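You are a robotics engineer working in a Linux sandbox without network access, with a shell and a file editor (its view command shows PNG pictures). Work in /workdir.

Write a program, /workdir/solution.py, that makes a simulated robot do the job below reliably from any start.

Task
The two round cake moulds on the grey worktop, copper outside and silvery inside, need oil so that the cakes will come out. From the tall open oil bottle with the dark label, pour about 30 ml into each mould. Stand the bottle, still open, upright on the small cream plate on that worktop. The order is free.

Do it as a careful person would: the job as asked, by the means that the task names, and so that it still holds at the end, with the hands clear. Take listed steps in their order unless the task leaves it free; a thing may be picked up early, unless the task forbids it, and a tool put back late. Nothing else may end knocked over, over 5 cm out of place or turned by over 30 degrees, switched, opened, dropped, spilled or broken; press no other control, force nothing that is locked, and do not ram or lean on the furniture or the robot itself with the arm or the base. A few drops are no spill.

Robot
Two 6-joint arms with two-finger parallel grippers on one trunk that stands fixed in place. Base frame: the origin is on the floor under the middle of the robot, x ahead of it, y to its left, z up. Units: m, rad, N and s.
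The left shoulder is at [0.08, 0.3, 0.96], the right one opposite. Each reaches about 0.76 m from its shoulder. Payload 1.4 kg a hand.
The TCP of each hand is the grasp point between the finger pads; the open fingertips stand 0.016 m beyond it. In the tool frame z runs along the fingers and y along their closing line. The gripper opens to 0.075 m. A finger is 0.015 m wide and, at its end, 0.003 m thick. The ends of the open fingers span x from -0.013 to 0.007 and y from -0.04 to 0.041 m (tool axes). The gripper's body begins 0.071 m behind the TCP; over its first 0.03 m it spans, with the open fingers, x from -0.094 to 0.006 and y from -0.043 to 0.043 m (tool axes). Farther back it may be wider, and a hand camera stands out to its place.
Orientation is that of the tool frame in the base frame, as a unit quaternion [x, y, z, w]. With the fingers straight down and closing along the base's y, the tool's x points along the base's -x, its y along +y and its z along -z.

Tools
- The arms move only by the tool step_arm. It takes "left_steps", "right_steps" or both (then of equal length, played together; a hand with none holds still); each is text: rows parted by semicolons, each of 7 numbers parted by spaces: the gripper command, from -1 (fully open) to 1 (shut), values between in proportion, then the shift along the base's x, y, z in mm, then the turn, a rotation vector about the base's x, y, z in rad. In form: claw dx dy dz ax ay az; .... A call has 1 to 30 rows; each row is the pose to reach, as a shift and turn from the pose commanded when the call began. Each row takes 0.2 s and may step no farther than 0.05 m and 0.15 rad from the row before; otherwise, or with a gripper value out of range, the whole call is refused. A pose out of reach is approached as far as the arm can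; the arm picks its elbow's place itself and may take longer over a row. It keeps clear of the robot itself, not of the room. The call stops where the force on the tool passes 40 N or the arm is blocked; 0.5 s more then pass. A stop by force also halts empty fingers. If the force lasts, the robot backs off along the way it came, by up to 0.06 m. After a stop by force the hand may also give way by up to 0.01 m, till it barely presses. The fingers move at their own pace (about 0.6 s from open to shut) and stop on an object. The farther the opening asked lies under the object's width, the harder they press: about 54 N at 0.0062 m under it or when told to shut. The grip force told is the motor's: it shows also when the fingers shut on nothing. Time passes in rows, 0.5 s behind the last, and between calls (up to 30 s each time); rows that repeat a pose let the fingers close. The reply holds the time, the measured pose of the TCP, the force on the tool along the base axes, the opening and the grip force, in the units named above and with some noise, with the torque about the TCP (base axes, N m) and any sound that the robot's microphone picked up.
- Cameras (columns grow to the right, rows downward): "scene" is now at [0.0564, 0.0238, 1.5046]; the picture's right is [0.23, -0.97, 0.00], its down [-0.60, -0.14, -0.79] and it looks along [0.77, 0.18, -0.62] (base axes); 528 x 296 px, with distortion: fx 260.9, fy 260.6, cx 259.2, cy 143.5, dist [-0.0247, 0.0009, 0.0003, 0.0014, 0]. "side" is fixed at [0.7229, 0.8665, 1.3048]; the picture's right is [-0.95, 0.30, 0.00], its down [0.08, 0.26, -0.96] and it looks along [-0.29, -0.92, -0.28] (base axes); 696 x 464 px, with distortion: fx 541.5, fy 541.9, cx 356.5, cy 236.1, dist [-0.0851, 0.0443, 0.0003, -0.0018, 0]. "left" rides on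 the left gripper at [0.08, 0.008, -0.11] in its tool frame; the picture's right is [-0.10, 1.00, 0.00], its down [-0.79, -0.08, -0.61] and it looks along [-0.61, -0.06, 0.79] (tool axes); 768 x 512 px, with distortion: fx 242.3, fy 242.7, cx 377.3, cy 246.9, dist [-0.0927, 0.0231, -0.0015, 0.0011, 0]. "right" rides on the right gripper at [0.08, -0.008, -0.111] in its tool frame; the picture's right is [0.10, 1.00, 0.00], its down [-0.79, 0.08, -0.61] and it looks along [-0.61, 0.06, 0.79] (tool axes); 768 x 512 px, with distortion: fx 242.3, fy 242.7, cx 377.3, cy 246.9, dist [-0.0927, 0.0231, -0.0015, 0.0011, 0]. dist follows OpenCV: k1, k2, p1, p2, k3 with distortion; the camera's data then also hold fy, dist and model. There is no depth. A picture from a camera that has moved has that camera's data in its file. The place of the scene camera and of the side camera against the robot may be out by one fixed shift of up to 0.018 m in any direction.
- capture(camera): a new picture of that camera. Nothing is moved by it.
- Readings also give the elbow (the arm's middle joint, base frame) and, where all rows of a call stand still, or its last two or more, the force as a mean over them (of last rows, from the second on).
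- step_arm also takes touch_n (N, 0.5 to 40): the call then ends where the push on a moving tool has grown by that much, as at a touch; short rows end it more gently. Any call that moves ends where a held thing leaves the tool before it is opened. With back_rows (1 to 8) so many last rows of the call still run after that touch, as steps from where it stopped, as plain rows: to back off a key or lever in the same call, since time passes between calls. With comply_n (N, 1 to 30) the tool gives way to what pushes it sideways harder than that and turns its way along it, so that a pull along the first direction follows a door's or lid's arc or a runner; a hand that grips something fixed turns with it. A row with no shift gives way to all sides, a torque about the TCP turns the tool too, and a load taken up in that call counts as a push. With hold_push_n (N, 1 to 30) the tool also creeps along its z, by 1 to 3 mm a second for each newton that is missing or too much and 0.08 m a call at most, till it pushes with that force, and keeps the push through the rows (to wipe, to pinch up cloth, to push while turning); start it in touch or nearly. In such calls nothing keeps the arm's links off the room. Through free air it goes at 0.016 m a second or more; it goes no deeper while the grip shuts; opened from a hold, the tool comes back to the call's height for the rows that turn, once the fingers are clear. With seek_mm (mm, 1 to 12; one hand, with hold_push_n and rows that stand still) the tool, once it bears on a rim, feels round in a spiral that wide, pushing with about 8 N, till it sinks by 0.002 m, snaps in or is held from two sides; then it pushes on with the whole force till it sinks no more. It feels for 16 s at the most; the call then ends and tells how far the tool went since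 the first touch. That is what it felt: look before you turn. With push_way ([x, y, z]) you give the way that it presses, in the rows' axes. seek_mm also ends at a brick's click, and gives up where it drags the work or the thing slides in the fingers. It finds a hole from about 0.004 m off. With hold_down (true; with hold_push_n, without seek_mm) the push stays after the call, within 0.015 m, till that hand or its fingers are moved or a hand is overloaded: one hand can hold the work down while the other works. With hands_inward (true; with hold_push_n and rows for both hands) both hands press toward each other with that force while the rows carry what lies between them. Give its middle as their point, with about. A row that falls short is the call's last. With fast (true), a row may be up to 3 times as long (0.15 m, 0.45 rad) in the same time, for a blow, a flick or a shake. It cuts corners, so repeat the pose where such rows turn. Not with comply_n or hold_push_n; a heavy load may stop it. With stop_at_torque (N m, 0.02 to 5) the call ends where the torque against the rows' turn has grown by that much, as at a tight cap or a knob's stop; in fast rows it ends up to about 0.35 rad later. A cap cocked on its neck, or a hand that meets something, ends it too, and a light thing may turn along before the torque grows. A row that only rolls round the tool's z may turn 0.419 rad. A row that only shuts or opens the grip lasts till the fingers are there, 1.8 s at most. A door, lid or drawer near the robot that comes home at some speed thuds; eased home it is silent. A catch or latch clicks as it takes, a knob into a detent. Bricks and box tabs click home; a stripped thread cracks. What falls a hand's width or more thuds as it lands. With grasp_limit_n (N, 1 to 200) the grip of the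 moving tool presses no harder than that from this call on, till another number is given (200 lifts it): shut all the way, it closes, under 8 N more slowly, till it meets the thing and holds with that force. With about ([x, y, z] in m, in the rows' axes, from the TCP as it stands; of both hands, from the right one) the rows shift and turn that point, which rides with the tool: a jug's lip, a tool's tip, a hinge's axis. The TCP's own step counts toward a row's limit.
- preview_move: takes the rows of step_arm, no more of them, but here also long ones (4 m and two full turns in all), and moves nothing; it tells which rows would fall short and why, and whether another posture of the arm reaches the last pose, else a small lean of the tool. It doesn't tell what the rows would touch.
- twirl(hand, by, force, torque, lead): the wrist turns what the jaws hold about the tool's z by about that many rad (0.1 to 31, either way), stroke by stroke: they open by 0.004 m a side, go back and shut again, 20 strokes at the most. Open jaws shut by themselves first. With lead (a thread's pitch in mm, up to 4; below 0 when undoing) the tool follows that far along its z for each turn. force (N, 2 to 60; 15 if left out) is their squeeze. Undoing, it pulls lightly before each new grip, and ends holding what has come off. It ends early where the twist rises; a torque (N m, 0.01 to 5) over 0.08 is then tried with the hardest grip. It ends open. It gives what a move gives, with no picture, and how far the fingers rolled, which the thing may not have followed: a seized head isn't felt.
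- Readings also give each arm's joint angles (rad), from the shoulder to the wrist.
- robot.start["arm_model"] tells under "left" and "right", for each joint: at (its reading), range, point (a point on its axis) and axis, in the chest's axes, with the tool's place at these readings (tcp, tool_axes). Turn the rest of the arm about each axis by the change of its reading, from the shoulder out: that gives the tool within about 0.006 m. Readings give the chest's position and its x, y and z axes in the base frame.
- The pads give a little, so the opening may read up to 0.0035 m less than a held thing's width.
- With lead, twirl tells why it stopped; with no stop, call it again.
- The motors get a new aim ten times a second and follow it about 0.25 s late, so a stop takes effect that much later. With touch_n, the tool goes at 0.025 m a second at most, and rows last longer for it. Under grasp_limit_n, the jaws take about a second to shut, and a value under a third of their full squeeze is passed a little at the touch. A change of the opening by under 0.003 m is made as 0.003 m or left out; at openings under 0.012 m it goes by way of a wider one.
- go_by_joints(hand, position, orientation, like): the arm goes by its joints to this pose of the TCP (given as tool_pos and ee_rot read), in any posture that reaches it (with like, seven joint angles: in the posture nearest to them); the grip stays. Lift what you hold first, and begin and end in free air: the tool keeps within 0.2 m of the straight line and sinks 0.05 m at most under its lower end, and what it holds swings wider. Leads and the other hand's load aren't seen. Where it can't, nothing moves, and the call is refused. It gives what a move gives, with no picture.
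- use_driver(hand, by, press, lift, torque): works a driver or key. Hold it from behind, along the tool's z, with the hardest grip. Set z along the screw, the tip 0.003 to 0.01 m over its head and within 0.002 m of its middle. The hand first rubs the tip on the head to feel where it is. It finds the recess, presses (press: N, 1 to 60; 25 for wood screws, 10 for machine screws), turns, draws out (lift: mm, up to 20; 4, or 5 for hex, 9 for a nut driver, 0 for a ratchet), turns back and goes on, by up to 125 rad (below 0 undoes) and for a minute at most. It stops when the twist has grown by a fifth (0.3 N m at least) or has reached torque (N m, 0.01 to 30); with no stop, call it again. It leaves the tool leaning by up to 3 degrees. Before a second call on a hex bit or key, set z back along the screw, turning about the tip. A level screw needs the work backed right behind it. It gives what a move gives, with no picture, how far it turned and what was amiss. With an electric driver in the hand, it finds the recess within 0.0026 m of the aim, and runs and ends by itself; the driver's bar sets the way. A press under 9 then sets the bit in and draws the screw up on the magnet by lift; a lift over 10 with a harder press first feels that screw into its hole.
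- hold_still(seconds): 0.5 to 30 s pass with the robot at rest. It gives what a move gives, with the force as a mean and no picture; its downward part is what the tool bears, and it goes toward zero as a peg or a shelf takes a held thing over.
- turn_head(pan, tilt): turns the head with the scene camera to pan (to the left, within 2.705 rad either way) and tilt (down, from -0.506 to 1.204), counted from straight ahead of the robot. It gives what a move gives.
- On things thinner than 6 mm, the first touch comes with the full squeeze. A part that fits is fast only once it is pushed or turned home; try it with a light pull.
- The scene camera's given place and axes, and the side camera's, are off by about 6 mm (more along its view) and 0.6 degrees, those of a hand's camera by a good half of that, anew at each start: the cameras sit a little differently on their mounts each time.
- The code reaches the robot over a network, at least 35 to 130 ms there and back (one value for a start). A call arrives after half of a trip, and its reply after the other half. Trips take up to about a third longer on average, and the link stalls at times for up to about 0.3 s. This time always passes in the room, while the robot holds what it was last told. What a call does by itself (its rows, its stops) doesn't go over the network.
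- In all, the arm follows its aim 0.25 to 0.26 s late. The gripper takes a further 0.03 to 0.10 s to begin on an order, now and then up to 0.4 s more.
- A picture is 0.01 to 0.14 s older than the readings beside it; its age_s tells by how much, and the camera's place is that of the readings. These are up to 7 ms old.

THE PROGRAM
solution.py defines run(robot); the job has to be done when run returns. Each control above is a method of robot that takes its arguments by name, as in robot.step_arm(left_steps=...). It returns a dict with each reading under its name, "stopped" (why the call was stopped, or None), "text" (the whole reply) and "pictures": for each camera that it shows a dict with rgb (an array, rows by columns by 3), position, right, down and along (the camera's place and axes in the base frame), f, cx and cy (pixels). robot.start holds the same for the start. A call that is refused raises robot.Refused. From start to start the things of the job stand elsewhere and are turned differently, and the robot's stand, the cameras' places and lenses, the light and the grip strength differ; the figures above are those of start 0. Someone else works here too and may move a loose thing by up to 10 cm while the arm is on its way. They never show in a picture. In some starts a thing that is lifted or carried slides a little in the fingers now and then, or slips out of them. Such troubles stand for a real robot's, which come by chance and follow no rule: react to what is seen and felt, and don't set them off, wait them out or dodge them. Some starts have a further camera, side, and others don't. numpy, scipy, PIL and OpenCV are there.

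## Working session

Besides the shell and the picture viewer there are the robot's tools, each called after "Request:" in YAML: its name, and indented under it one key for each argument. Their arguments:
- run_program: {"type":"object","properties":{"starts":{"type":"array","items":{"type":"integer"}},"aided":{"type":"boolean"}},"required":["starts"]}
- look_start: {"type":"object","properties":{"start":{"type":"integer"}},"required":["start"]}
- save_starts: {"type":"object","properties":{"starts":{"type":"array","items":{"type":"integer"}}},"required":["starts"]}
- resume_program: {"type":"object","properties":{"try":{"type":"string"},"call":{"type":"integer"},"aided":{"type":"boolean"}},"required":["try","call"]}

Start 0 reads:
time_s: 0.0
left_tool_pos: [0.3973, 0.2991, 0.8855]
left_ee_rot: [0.005, 1.0, 0.004, 0.001]
left_wrist_force: [-0.3, -0.5, -0.1]
left_ft_torque: [-0.01, 0.01, 0.0]
left_opening: 0.0751
left_grasp_force: 0.0
left_joint angles: [0.005, 0.464, 0.0, 1.628, 1.047, 1.578, -0.005]
left_elbow: [0.198, 0.2988, 1.196]
right_tool_pos: [0.3975, -0.2995, 0.8849]
right_ee_rot: [-0.002, 1.0, 0.003, 0.002]
right_wrist_force: [-0.1, 0.3, -0.6]
right_ft_torque: [0.02, 0.02, 0.02]
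right_opening: 0.0751
right_grasp_force: 0.0
right_joint angles: [-0.002, 0.466, 0.0, 1.628, 1.044, 1.564, -0.005]
right_elbow: [0.1989, -0.3002, 1.1959]
chest position: [0.0001, -0.0001, 0.9598]
chest axes: [[1.0, 0.0, 0.0], [0.0, 1.0, 0.0], [0.0, 0.0, 1.0]]
head pan, tilt: [0.229, 0.663]
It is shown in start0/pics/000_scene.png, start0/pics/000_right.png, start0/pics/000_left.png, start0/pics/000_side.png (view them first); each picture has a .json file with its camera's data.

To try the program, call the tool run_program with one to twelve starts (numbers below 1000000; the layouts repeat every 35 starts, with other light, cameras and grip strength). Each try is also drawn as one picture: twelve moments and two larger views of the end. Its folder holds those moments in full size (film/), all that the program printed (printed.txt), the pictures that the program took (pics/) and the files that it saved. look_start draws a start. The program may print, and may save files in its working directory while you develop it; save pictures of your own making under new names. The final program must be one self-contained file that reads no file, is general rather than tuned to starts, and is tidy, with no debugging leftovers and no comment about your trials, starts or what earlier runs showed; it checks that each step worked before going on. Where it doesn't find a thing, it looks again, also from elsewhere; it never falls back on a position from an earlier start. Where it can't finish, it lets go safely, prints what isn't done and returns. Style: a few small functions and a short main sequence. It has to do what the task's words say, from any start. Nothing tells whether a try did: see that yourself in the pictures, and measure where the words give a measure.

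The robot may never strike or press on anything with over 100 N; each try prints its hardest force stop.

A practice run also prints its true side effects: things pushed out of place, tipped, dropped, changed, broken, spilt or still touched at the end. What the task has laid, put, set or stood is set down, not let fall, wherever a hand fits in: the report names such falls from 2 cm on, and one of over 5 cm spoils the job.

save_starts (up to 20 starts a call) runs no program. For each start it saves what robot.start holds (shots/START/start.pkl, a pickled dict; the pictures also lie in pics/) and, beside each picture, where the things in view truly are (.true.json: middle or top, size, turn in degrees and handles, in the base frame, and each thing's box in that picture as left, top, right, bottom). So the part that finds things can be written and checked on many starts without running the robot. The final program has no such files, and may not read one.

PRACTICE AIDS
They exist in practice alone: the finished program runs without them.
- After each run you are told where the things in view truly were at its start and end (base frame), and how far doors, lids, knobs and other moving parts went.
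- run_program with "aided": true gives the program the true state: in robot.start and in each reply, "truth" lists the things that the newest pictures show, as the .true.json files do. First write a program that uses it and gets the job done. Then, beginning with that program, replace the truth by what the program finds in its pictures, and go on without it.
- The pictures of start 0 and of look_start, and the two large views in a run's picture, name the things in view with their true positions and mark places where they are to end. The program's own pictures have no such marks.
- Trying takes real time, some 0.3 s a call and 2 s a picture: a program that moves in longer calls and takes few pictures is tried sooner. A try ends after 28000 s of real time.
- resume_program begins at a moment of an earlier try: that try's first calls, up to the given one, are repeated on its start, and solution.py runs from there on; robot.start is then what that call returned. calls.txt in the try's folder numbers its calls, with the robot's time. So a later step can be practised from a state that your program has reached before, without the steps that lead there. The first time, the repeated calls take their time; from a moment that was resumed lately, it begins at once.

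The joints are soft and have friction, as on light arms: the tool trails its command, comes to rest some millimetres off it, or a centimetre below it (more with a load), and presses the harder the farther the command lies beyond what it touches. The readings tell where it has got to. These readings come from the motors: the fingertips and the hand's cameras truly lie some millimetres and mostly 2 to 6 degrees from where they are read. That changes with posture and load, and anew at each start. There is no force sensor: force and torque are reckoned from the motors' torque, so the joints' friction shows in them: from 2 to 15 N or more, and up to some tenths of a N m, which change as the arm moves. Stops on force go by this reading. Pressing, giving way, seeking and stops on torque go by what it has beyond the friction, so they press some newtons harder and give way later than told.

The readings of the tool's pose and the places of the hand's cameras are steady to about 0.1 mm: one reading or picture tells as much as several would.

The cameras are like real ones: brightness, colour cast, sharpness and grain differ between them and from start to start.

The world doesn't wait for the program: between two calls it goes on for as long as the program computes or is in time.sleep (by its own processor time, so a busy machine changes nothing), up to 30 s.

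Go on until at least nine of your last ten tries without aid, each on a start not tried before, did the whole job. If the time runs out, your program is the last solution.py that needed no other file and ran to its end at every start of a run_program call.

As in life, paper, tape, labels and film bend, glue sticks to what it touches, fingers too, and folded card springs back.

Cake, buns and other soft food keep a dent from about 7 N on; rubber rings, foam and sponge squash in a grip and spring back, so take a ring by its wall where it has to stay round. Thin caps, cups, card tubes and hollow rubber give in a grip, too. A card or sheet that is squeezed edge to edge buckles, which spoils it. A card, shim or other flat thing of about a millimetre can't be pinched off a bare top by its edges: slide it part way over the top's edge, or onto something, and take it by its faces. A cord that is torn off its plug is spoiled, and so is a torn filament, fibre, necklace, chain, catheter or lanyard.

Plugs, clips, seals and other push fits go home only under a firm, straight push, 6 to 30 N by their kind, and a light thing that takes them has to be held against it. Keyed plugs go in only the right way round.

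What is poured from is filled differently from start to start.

```bash
cd /workdir && ls -laR . | head -50 && cat start0/pics/*.json && nproc && free -g && python3 -c "import sys, numpy, scipy, cv2, PIL; print(sys.version, numpy.__version__, scipy.__version__, cv2.__version__, PIL.__version__)"; pip list 2>/dev/null
```

```text
.:
total 16
drwxr-xr-x  4 agent agent 4096 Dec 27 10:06 .
drwxr-xr-x 22 root  root  4096 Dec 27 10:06 ..
drwxr-xr-x  2 agent agent 4096 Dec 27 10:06 pics
drwxr-xr-x  3 agent agent 4096 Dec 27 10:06 start0

./pics:
total 8
drwxr-xr-x 2 agent agent 4096 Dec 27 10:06 .
drwxr-xr-x 4 agent agent 4096 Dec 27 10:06 ..

./start0:
total 12
drwxr-xr-x 3 agent agent 4096 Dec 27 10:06 .
drwxr-xr-x 4 agent agent 4096 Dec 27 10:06 ..
drwxr-xr-x 2 agent agent 4096 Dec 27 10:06 pics

./start0/pics:
total 1848
drwxr-xr-x 2 agent agent   4096 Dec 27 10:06 .
drwxr-xr-x 3 agent agent   4096 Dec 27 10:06 ..
-rw-r--r-- 1 agent agent    274 Jan  1  1970 000_left.json
-rw-r--r-- 1 agent agent 574742 Jan  1  1970 000_left.png
-rw-r--r-- 1 agent agent    277 Jan  1  1970 000_right.json
-rw-r--r-- 1 agent agent 554509 Jan  1  1970 000_right.png
-rw-r--r-- 1 agent agent    276 Jan  1  1970 000_scene.json
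-rw-r--r-- 1 agent agent 235332 Jan  1  1970 000_scene.png
-rw-r--r-- 1 agent agent    276 Jan  1  1970 000_side.json
-rw-r--r-- 1 agent agent 494334 Jan  1  1970 000_side.png
{"position": [0.317, 0.3081, 0.9969], "right": [0.1073, 0.9942, 0.0076], "down": [0.7849, -0.0894, 0.613], "along": [0.6102, -0.0598, -0.79], "f": 242.3, "cx": 377.3, "cy": 246.9, "fy": 242.7, "dist": [-0.0927, 0.0231, -0.0015, 0.0011, 0], "model": "radial", "age_s": 0.045}{"position": [0.3179, -0.3089, 0.9949], "right": [-0.1027, 0.9947, 0.0077], "down": [0.7849, 0.0764, 0.615], "along": [0.6111, 0.0692, -0.7885], "f": 242.3, "cx": 377.3, "cy": 246.9, "fy": 242.7, "dist": [-0.0927, 0.0231, -0.0015, 0.0011, 0], "model": "radial", "age_s": 0.053}{"position": [0.0564, 0.0238, 1.5046], "right": [0.2261, -0.9741, 0.0], "down": [-0.6001, -0.1393, -0.7877], "along": [0.7673, 0.1781, -0.6161], "f": 260.9, "cx": 259.2, "cy": 143.5, "fy": 260.6, "dist": [-0.0247, 0.0009, 0.0003, 0.0014, 0], "model": "radial", "age_s": 0.047}{"position": [0.7229, 0.8665, 1.3048], "right": [-0.9525, 0.3047, 0.0], "down": [0.0842, 0.2633, -0.961], "along": [-0.2928, -0.9154, -0.2764], "f": 541.5, "cx": 356.5, "cy": 236.1, "fy": 541.9, "dist": [-0.0851, 0.0443, 0.0003, -0.0018, 0], "model": "radial", "age_s": 0.051}2
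               total        used        free      shared  buff/cache   available
Mem:               3           0           3           0           0           3
Swap:              0           0           0
3.13.15 (main, Aug  5 2026, 12:25:43) [GCC 15.3.0] 2.3.5 1.16.1 4.12.0 12.3.0
```

View /workdir/start0/pics/000_scene.png

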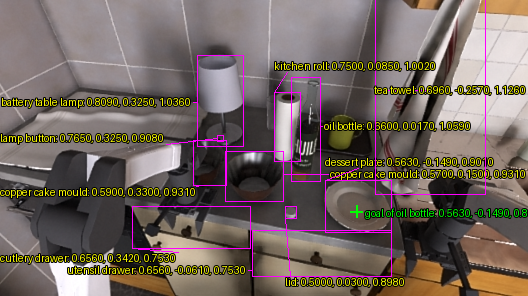

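View /workdir/start0/pics/000_right.png

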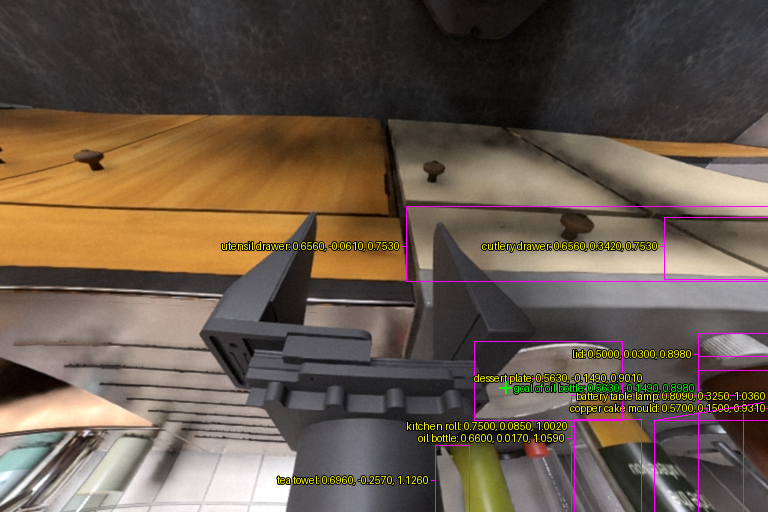

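View /workdir/start0/pics/000_left.png

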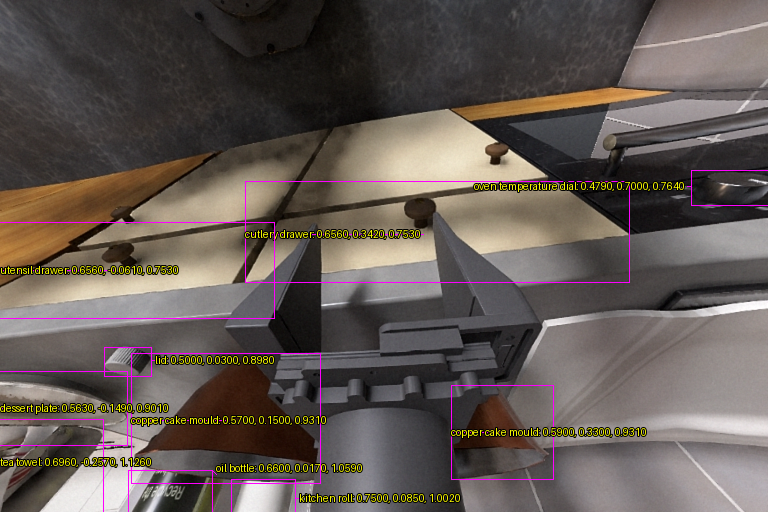

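View /workdir/start0/pics/000_side.png

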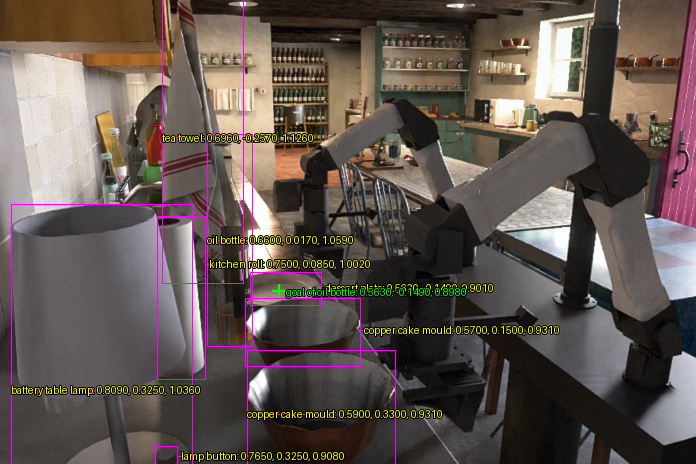

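Request:
save_starts:
  starts: [0,1,2,3,4,5,6,7,8,9,10,11,12,13,14,15,16,17,18,19]

```text
shots/0: start.pkl, pics/000_scene.true.json, pics/000_right.true.json, pics/000_left.true.json, pics/000_side.true.json
shots/1: start.pkl, pics/000_scene.true.json, pics/000_right.true.json, pics/000_left.true.json, pics/000_side.true.json
shots/2: start.pkl, pics/000_scene.true.json, pics/000_right.true.json, pics/000_left.true.json, pics/000_side.true.json
shots/3: start.pkl, pics/000_scene.true.json, pics/000_right.true.json, pics/000_left.true.json, pics/000_side.true.json
shots/4: start.pkl, pics/000_scene.true.json, pics/000_right.true.json, pics/000_left.true.json, pics/000_side.true.json
shots/5: start.pkl, pics/000_scene.true.json, pics/000_right.true.json, pics/000_left.true.json, pics/000_side.true.json
shots/6: start.pkl, pics/000_scene.true.json, pics/000_right.true.json, pics/000_left.true.json, pics/000_side.true.json
shots/7: start.pkl, pics/000_scene.true.json, pics/000_right.true.json, pics/000_left.true.json, pics/000_side.true.json
shots/8: start.pkl, pics/000_scene.true.json, pics/000_right.true.json, pics/000_left.true.json, pics/000_side.true.json
shots/9: start.pkl, pics/000_scene.true.json, pics/000_right.true.json, pics/000_left.true.json, pics/000_side.true.json
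shots/10: start.pkl, pics/000_scene.true.json, pics/000_right.true.json, pics/000_left.true.json, pics/000_side.true.json
shots/11: start.pkl, pics/000_scene.true.json, pics/000_right.true.json, pics/000_left.true.json, pics/000_side.true.json
shots/12: start.pkl, pics/000_scene.true.json, pics/000_right.true.json, pics/000_left.true.json, pics/000_side.true.json
shots/13: start.pkl, pics/000_scene.true.json, pics/000_right.true.json, pics/000_left.true.json, pics/000_side.true.json
shots/14: start.pkl, pics/000_scene.true.json, pics/000_right.true.json, pics/000_left.true.json, pics/000_side.true.json
shots/15: start.pkl, pics/000_scene.true.json, pics/000_right.true.json, pics/000_left.true.json, pics/000_side.true.json
shots/16: start.pkl, pics/000_scene.true.json, pics/000_right.true.json, pics/000_left.true.json, pics/000_side.true.json
shots/17: start.pkl, pics/000_scene.true.json, pics/000_right.true.json, pics/000_left.true.json, pics/000_side.true.json
shots/18: start.pkl, pics/000_scene.true.json, pics/000_right.true.json, pics/000_left.true.json, pics/000_side.true.json
shots/19: start.pkl, pics/000_scene.true.json, pics/000_right.true.json, pics/000_left.true.json, pics/000_side.true.json
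```

```bash
cd /workdir && ls -la shots/0 shots/0/pics && cat shots/0/pics/000_scene.true.json && python3 -c "
import pickle
d=pickle.load(open('shots/0/start.pkl','rb'))
for k,v in d.items():
    if k=='pictures':
        for c,p in v.items():
            print(c,{kk:(vv if kk!='rgb' else vv.shape) for kk,vv in p.items()})
    else: print(k,':',v)
"
```

```text
shots/0:
total 3728
drwxr-xr-x  3 agent agent    4096 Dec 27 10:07 .
drwxr-xr-x 22 agent agent    4096 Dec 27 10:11 ..
drwxr-xr-x  2 agent agent    4096 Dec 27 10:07 pics
-rw-r--r--  1 agent agent 3802571 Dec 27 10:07 start.pkl

shots/0/pics:
total 1872
drwxr-xr-x 2 agent agent   4096 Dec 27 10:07 .
drwxr-xr-x 3 agent agent   4096 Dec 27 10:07 ..
-rw-r--r-- 1 agent agent    274 Jan  1  1970 000_left.json
-rw-r--r-- 1 agent agent 587229 Jan  1  1970 000_left.png
-rw-r--r-- 1 agent agent   2384 Jan  1  1970 000_left.true.json
-rw-r--r-- 1 agent agent    277 Jan  1  1970 000_right.json
-rw-r--r-- 1 agent agent 566654 Jan  1  1970 000_right.png
-rw-r--r-- 1 agent agent   2354 Jan  1  1970 000_right.true.json
-rw-r--r-- 1 agent agent    276 Jan  1  1970 000_scene.json
-rw-r--r-- 1 agent agent 216624 Jan  1  1970 000_scene.png
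-rw-r--r-- 1 agent agent   2409 Jan  1  1970 000_scene.true.json
-rw-r--r-- 1 agent agent    276 Jan  1  1970 000_side.json
-rw-r--r-- 1 agent agent 497055 Jan  1  1970 000_side.png
-rw-r--r-- 1 agent agent   2323 Jan  1  1970 000_side.true.json
{"time_s": 0.0, "things": [{"name": "oil bottle", "centre": [0.66, 0.017, 1.059], "size": [0.062, 0.062, 0.338], "yaw": -83.0, "tilt": 0, "foot_top_z": [0.89, 1.228], "box": [291, 77, 320, 181]}, {"name": "copper cake mould", "centre": [0.59, 0.33, 0.931], "size": [0.168, 0.16, 0.082], "yaw": -90.0, "tilt": 0, "foot_top_z": [0.89, 0.972], "box": [193, 140, 226, 185]}, {"name": "copper cake mould", "centre": [0.57, 0.15, 0.931], "size": [0.168, 0.16, 0.082], "yaw": -90.0, "tilt": 0, "foot_top_z": [0.89, 0.972], "box": [225, 151, 283, 201]}, {"name": "dessert plate", "centre": [0.563, -0.149, 0.901], "size": [0.18, 0.18, 0.022], "yaw": 101.0, "tilt": 0, "foot_top_z": [0.89, 0.912], "box": [325, 180, 391, 232]}, {"name": "lid", "centre": [0.5, 0.03, 0.898], "size": [0.03, 0.03, 0.016], "yaw": -90.0, "tilt": 0, "foot_top_z": [0.89, 0.906], "box": [285, 206, 296, 218]}, {"name": "cutlery drawer", "centre": [0.656, 0.342, 0.753], "handles": [[0.448, 0.342, 0.769]], "moves": "slides", "axis": [-1.0, 0.0, 0.0], "now": 0.0, "shut_open": [0.0, 0.359], "box": [132, 206, 250, 248]}, {"name": "lamp button", "centre": [0.765, 0.325, 0.908], "handles": [[0.765, 0.325, 0.914]], "moves": "slides", "axis": [0.0, 0.0, -1.0], "now": -0.0, "shut_open": [0.0, 0.004], "box": [217, 135, 223, 141]}, {"name": "utensil drawer", "centre": [0.656, -0.061, 0.753], "handles": [[0.448, -0.061, 0.769]], "moves": "slides", "axis": [-1.0, 0.0, 0.0], "now": 0.0, "shut_open": [0.0, 0.359], "box": [252, 230, 391, 276]}, {"name": "tea towel", "centre": [0.696, -0.257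, 1.126], "corners": [[0.76, -0.221, 1.083], [0.661, -0.191, 1.111], [0.601, -0.303, 0.951], [0.742, -0.31, 0.913]], "top_z": 1.495, "own_corners": [[0.659, -0.303, 0.891], [0.601, -0.303, 0.951], [0.693, -0.253, 1.495], [0.661, -0.191, 1.111]], "lies_open": 0.08, "box": [375, -13, 485, 194]}, {"name": "battery table lamp", "centre": [0.809, 0.325, 1.036], "size": [0.156, 0.149, 0.292], "yaw": -90.0, "tilt": 0, "foot_top_z": [0.89, 1.182], "box": [197, 55, 243, 146]}, {"name": "oven temperature dial", "centre": [0.479, 0.7, 0.764], "handles": [[0.476, 0.7, 0.764]], "moves": "turns", "axis": [1.0, 0.0, 0.0], "pivot": [0.49, 0.7, 0.764], "now": 0.0, "shut_open": [0.0, 260.0]}, {"name": "kitchen roll", "centre": [0.75, 0.085, 1.002], "size": [0.072, 0.068, 0.225], "yaw": -90.0, "tilt": 0, "foot_top_z": [0.89, 1.115], "box": [274, 92, 300, 161]}]}stopped : None
text : time_s: 0.0
left_tool_pos: [0.3973, 0.2991, 0.8855]
left_ee_rot: [0.005, 1.0, 0.004, 0.001]
left_wrist_force: [-0.3, -0.5, -0.1]
left_ft_torque: [-0.01, 0.01, 0.0]
left_opening: 0.0751
left_grasp_force: 0.0
left_joint angles: [0.005, 0.464, 0.0, 1.628, 1.047, 1.578, -0.005]
left_elbow: [0.198, 0.2988, 1.196]
right_tool_pos: [0.3975, -0.2995, 0.8849]
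right_ee_rot: [-0.002, 1.0, 0.003, 0.002]
right_wrist_force: [-0.1, 0.3, -0.6]
right_ft_torque: [0.02, 0.02, 0.02]
right_opening: 0.0751
right_grasp_force: 0.0
right_joint angles: [-0.002, 0.466, 0.0, 1.628, 1.044, 1.564, -0.005]
right_elbow: [0.1989, -0.3002, 1.1959]
chest position: [0.0001, -0.0001, 0.9598]
chest axes: [[1.0, 0.0, 0.0], [0.0, 1.0, 0.0], [0.0, 0.0, 1.0]]
head pan, tilt: [0.229, 0.663]
time_s : 0.0
left_tool_pos : [0.3973, 0.2991, 0.8855]
left_ee_rot : [0.005, 1.0, 0.004, 0.001]
left_wrist_force : [-0.3, -0.5, -0.1]
left_ft_torque : [-0.01, 0.01, 0.0]
left_opening : 0.0751
left_grasp_force : 0.0
left_joint angles : [0.005, 0.464, 0.0, 1.628, 1.047, 1.578, -0.005]
left_elbow : [0.198, 0.2988, 1.196]
right_tool_pos : [0.3975, -0.2995, 0.8849]
right_ee_rot : [-0.002, 1.0, 0.003, 0.002]
right_wrist_force : [-0.1, 0.3, -0.6]
right_ft_torque : [0.02, 0.02, 0.02]
right_opening : 0.0751
right_grasp_force : 0.0
right_joint angles : [-0.002, 0.466, 0.0, 1.628, 1.044, 1.564, -0.005]
right_elbow : [0.1989, -0.3002, 1.1959]
chest position : [0.0001, -0.0001, 0.9598]
chest axes : [[1.0, 0.0, 0.0], [0.0, 1.0, 0.0], [0.0, 0.0, 1.0]]
head pan, tilt : [0.229, 0.663]
scene {'position': array([0.0564, 0.0238, 1.5046]), 'right': array([ 0.2261, -0.9741,  0.    ]), 'down': array([-0.6001, -0.1393, -0.7877]), 'along': array([ 0.7673,  0.1781, -0.6161]), 'f': 260.9, 'cx': 259.2, 'cy': 143.5, 'fy': 260.6, 'dist': array([-0.0247,  0.0009,  0.0003,  0.0014,  0.    ]), 'model': 'radial', 'age_s': 0.047, 'rgb': (296, 528, 3)}
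right {'position': array([ 0.3179, -0.3089,  0.9949]), 'right': array([-0.1027,  0.9947,  0.0077]), 'down': array([0.7849, 0.0764, 0.615 ]), 'along': array([ 0.6111,  0.0692, -0.7885]), 'f': 242.3, 'cx': 377.3, 'cy': 246.9, 'fy': 242.7, 'dist': array([-0.0927,  0.0231, -0.0015,  0.0011,  0.    ]), 'model': 'radial', 'age_s': 0.053, 'rgb': (512, 768, 3)}
left {'position': array([0.317 , 0.3081, 0.9969]), 'right': array([0.1073, 0.9942, 0.0076]), 'down': array([ 0.7849, -0.0894,  0.613 ]), 'along': array([ 0.6102, -0.0598, -0.79  ]), 'f': 242.3, 'cx': 377.3, 'cy': 246.9, 'fy': 242.7, 'dist': array([-0.0927,  0.0231, -0.0015,  0.0011,  0.    ]), 'model': 'radial', 'age_s': 0.045, 'rgb': (512, 768, 3)}
side {'position': array([0.7229, 0.8665, 1.3048]), 'right': array([-0.9525,  0.3047,  0.    ]), 'down': array([ 0.0842,  0.2633, -0.961 ]), 'along': array([-0.2928, -0.9154, -0.2764]), 'f': 541.5, 'cx': 356.5, 'cy': 236.1, 'fy': 541.9, 'dist': array([-0.0851,  0.0443,  0.0003, -0.0018,  0.    ]), 'model': 'radial', 'age_s': 0.051, 'rgb': (464, 696, 3)}
arm_model : {'left': {'at': [0.00576, 0.46426, 0.0, 1.62804, 1.04702, 1.57708, -0.00524], 'range': [[-2.58309, 3.01942], [-1.53589, 2.05949], [0.0, 0.0], [0.03491, 3.05433], [-1.53589, 1.53589], [0.03491, 3.10669], [-2.05949, 2.05949]], 'point': [[0.06, 0.3, -0.0409], [0.08, 0.2999, 0.0], [0.08, 0.2999, 0.0], [0.1982, 0.2992, 0.2361], [0.4405, 0.2978, 0.166], [0.4802, 0.2976, 0.0921], [0.4408, 0.298, 0.0567]], 'axis': [[0.0, 0.0, -1.0], [0.0058, 1.0, 0.0], [0.0, 0.0, 0.0], [0.0058, 1.0, 0.0], [0.0058, 1.0, 0.0], [1.0, -0.0058, 0.0024], [-0.0024, -0.0063, 1.0]], 'slides': [False, False, False, False, False, False, False], 'tcp': [0.3971, 0.2993, -0.0744], 'tool_axes': [[-0.9999, 0.011, -0.0023], [0.011, 0.9999, 0.0063], [0.0024,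 0.0063, -1.0]]}, 'right': {'at': [-0.00175, 0.466, 0.0, 1.62926, 1.04336, 1.56364, -0.00576], 'range': [[-2.58309, 3.01942], [-1.53589, 2.05949], [0.0, 0.0], [0.03491, 3.05433], [-1.53589, 1.53589], [0.03491, 3.10669], [-2.05949, 2.05949]], 'point': [[0.06, -0.3, -0.0409], [0.08, -0.3, 0.0], [0.08, -0.3, 0.0], [0.1986, -0.3002, 0.2358], [0.4407, -0.3006, 0.1651], [0.4805, -0.3007, 0.0912], [0.4411, -0.3004, 0.0558]], 'axis': [[0.0, 0.0, 1.0], [0.0017, 1.0, 0.0], [0.0, 0.0, 0.0], [0.0017, 1.0, 0.0], [0.0017, 1.0, 0.0], [-1.0, 0.0017, -0.0029], [0.0029, 0.0072, -1.0]], 'slides': [False, False, False, False, False, False, False], 'tcp': [0.3975, -0.2996, -0.0753], 'tool_axes': [[-1.0, -0.0042, -0.003], [-0.0042, 1.0, 0.0072], [0.0029, 0.0072, -1.0]]}}
```

Request:
save_starts:
  starts: [20,21,22,23,24,25,26,27,28,29,30,31,32,33,34,35,36,37,38,39]

```text
shots/20: start.pkl, pics/000_scene.true.json, pics/000_right.true.json, pics/000_left.true.json, pics/000_side.true.json
shots/21: start.pkl, pics/000_scene.true.json, pics/000_right.true.json, pics/000_left.true.json, pics/000_side.true.json
shots/22: start.pkl, pics/000_scene.true.json, pics/000_right.true.json, pics/000_left.true.json, pics/000_side.true.json
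shots/23: start.pkl, pics/000_scene.true.json, pics/000_right.true.json, pics/000_left.true.json, pics/000_side.true.json
shots/24: start.pkl, pics/000_scene.true.json, pics/000_right.true.json, pics/000_left.true.json, pics/000_side.true.json
shots/25: start.pkl, pics/000_scene.true.json, pics/000_right.true.json, pics/000_left.true.json, pics/000_side.true.json
shots/26: start.pkl, pics/000_scene.true.json, pics/000_right.true.json, pics/000_left.true.json, pics/000_side.true.json
shots/27: start.pkl, pics/000_scene.true.json, pics/000_right.true.json, pics/000_left.true.json, pics/000_side.true.json
shots/28: start.pkl, pics/000_scene.true.json, pics/000_right.true.json, pics/000_left.true.json, pics/000_side.true.json
shots/29: start.pkl, pics/000_scene.true.json, pics/000_right.true.json, pics/000_left.true.json, pics/000_side.true.json
shots/30: start.pkl, pics/000_scene.true.json, pics/000_right.true.json, pics/000_left.true.json, pics/000_side.true.json
shots/31: start.pkl, pics/000_scene.true.json, pics/000_right.true.json, pics/000_left.true.json, pics/000_side.true.json
shots/32: start.pkl, pics/000_scene.true.json, pics/000_right.true.json, pics/000_left.true.json, pics/000_side.true.json
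shots/33: start.pkl, pics/000_scene.true.json, pics/000_right.true.json, pics/000_left.true.json, pics/000_side.true.json
shots/34: start.pkl, pics/000_scene.true.json, pics/000_right.true.json, pics/000_left.true.json, pics/000_side.true.json
shots/35: start.pkl, pics/000_scene.true.json, pics/000_right.true.json, pics/000_left.true.json, pics/000_side.true.json
shots/36: start.pkl, pics/000_scene.true.json, pics/000_right.true.json, pics/000_left.true.json, pics/000_side.true.json
shots/37: start.pkl, pics/000_scene.true.json, pics/000_right.true.json, pics/000_left.true.json, pics/000_side.true.json
shots/38: start.pkl, pics/000_scene.true.json, pics/000_right.true.json, pics/000_left.true.json, pics/000_side.true.json
shots/39: start.pkl, pics/000_scene.true.json, pics/000_right.true.json, pics/000_left.true.json, pics/000_side.true.json
```

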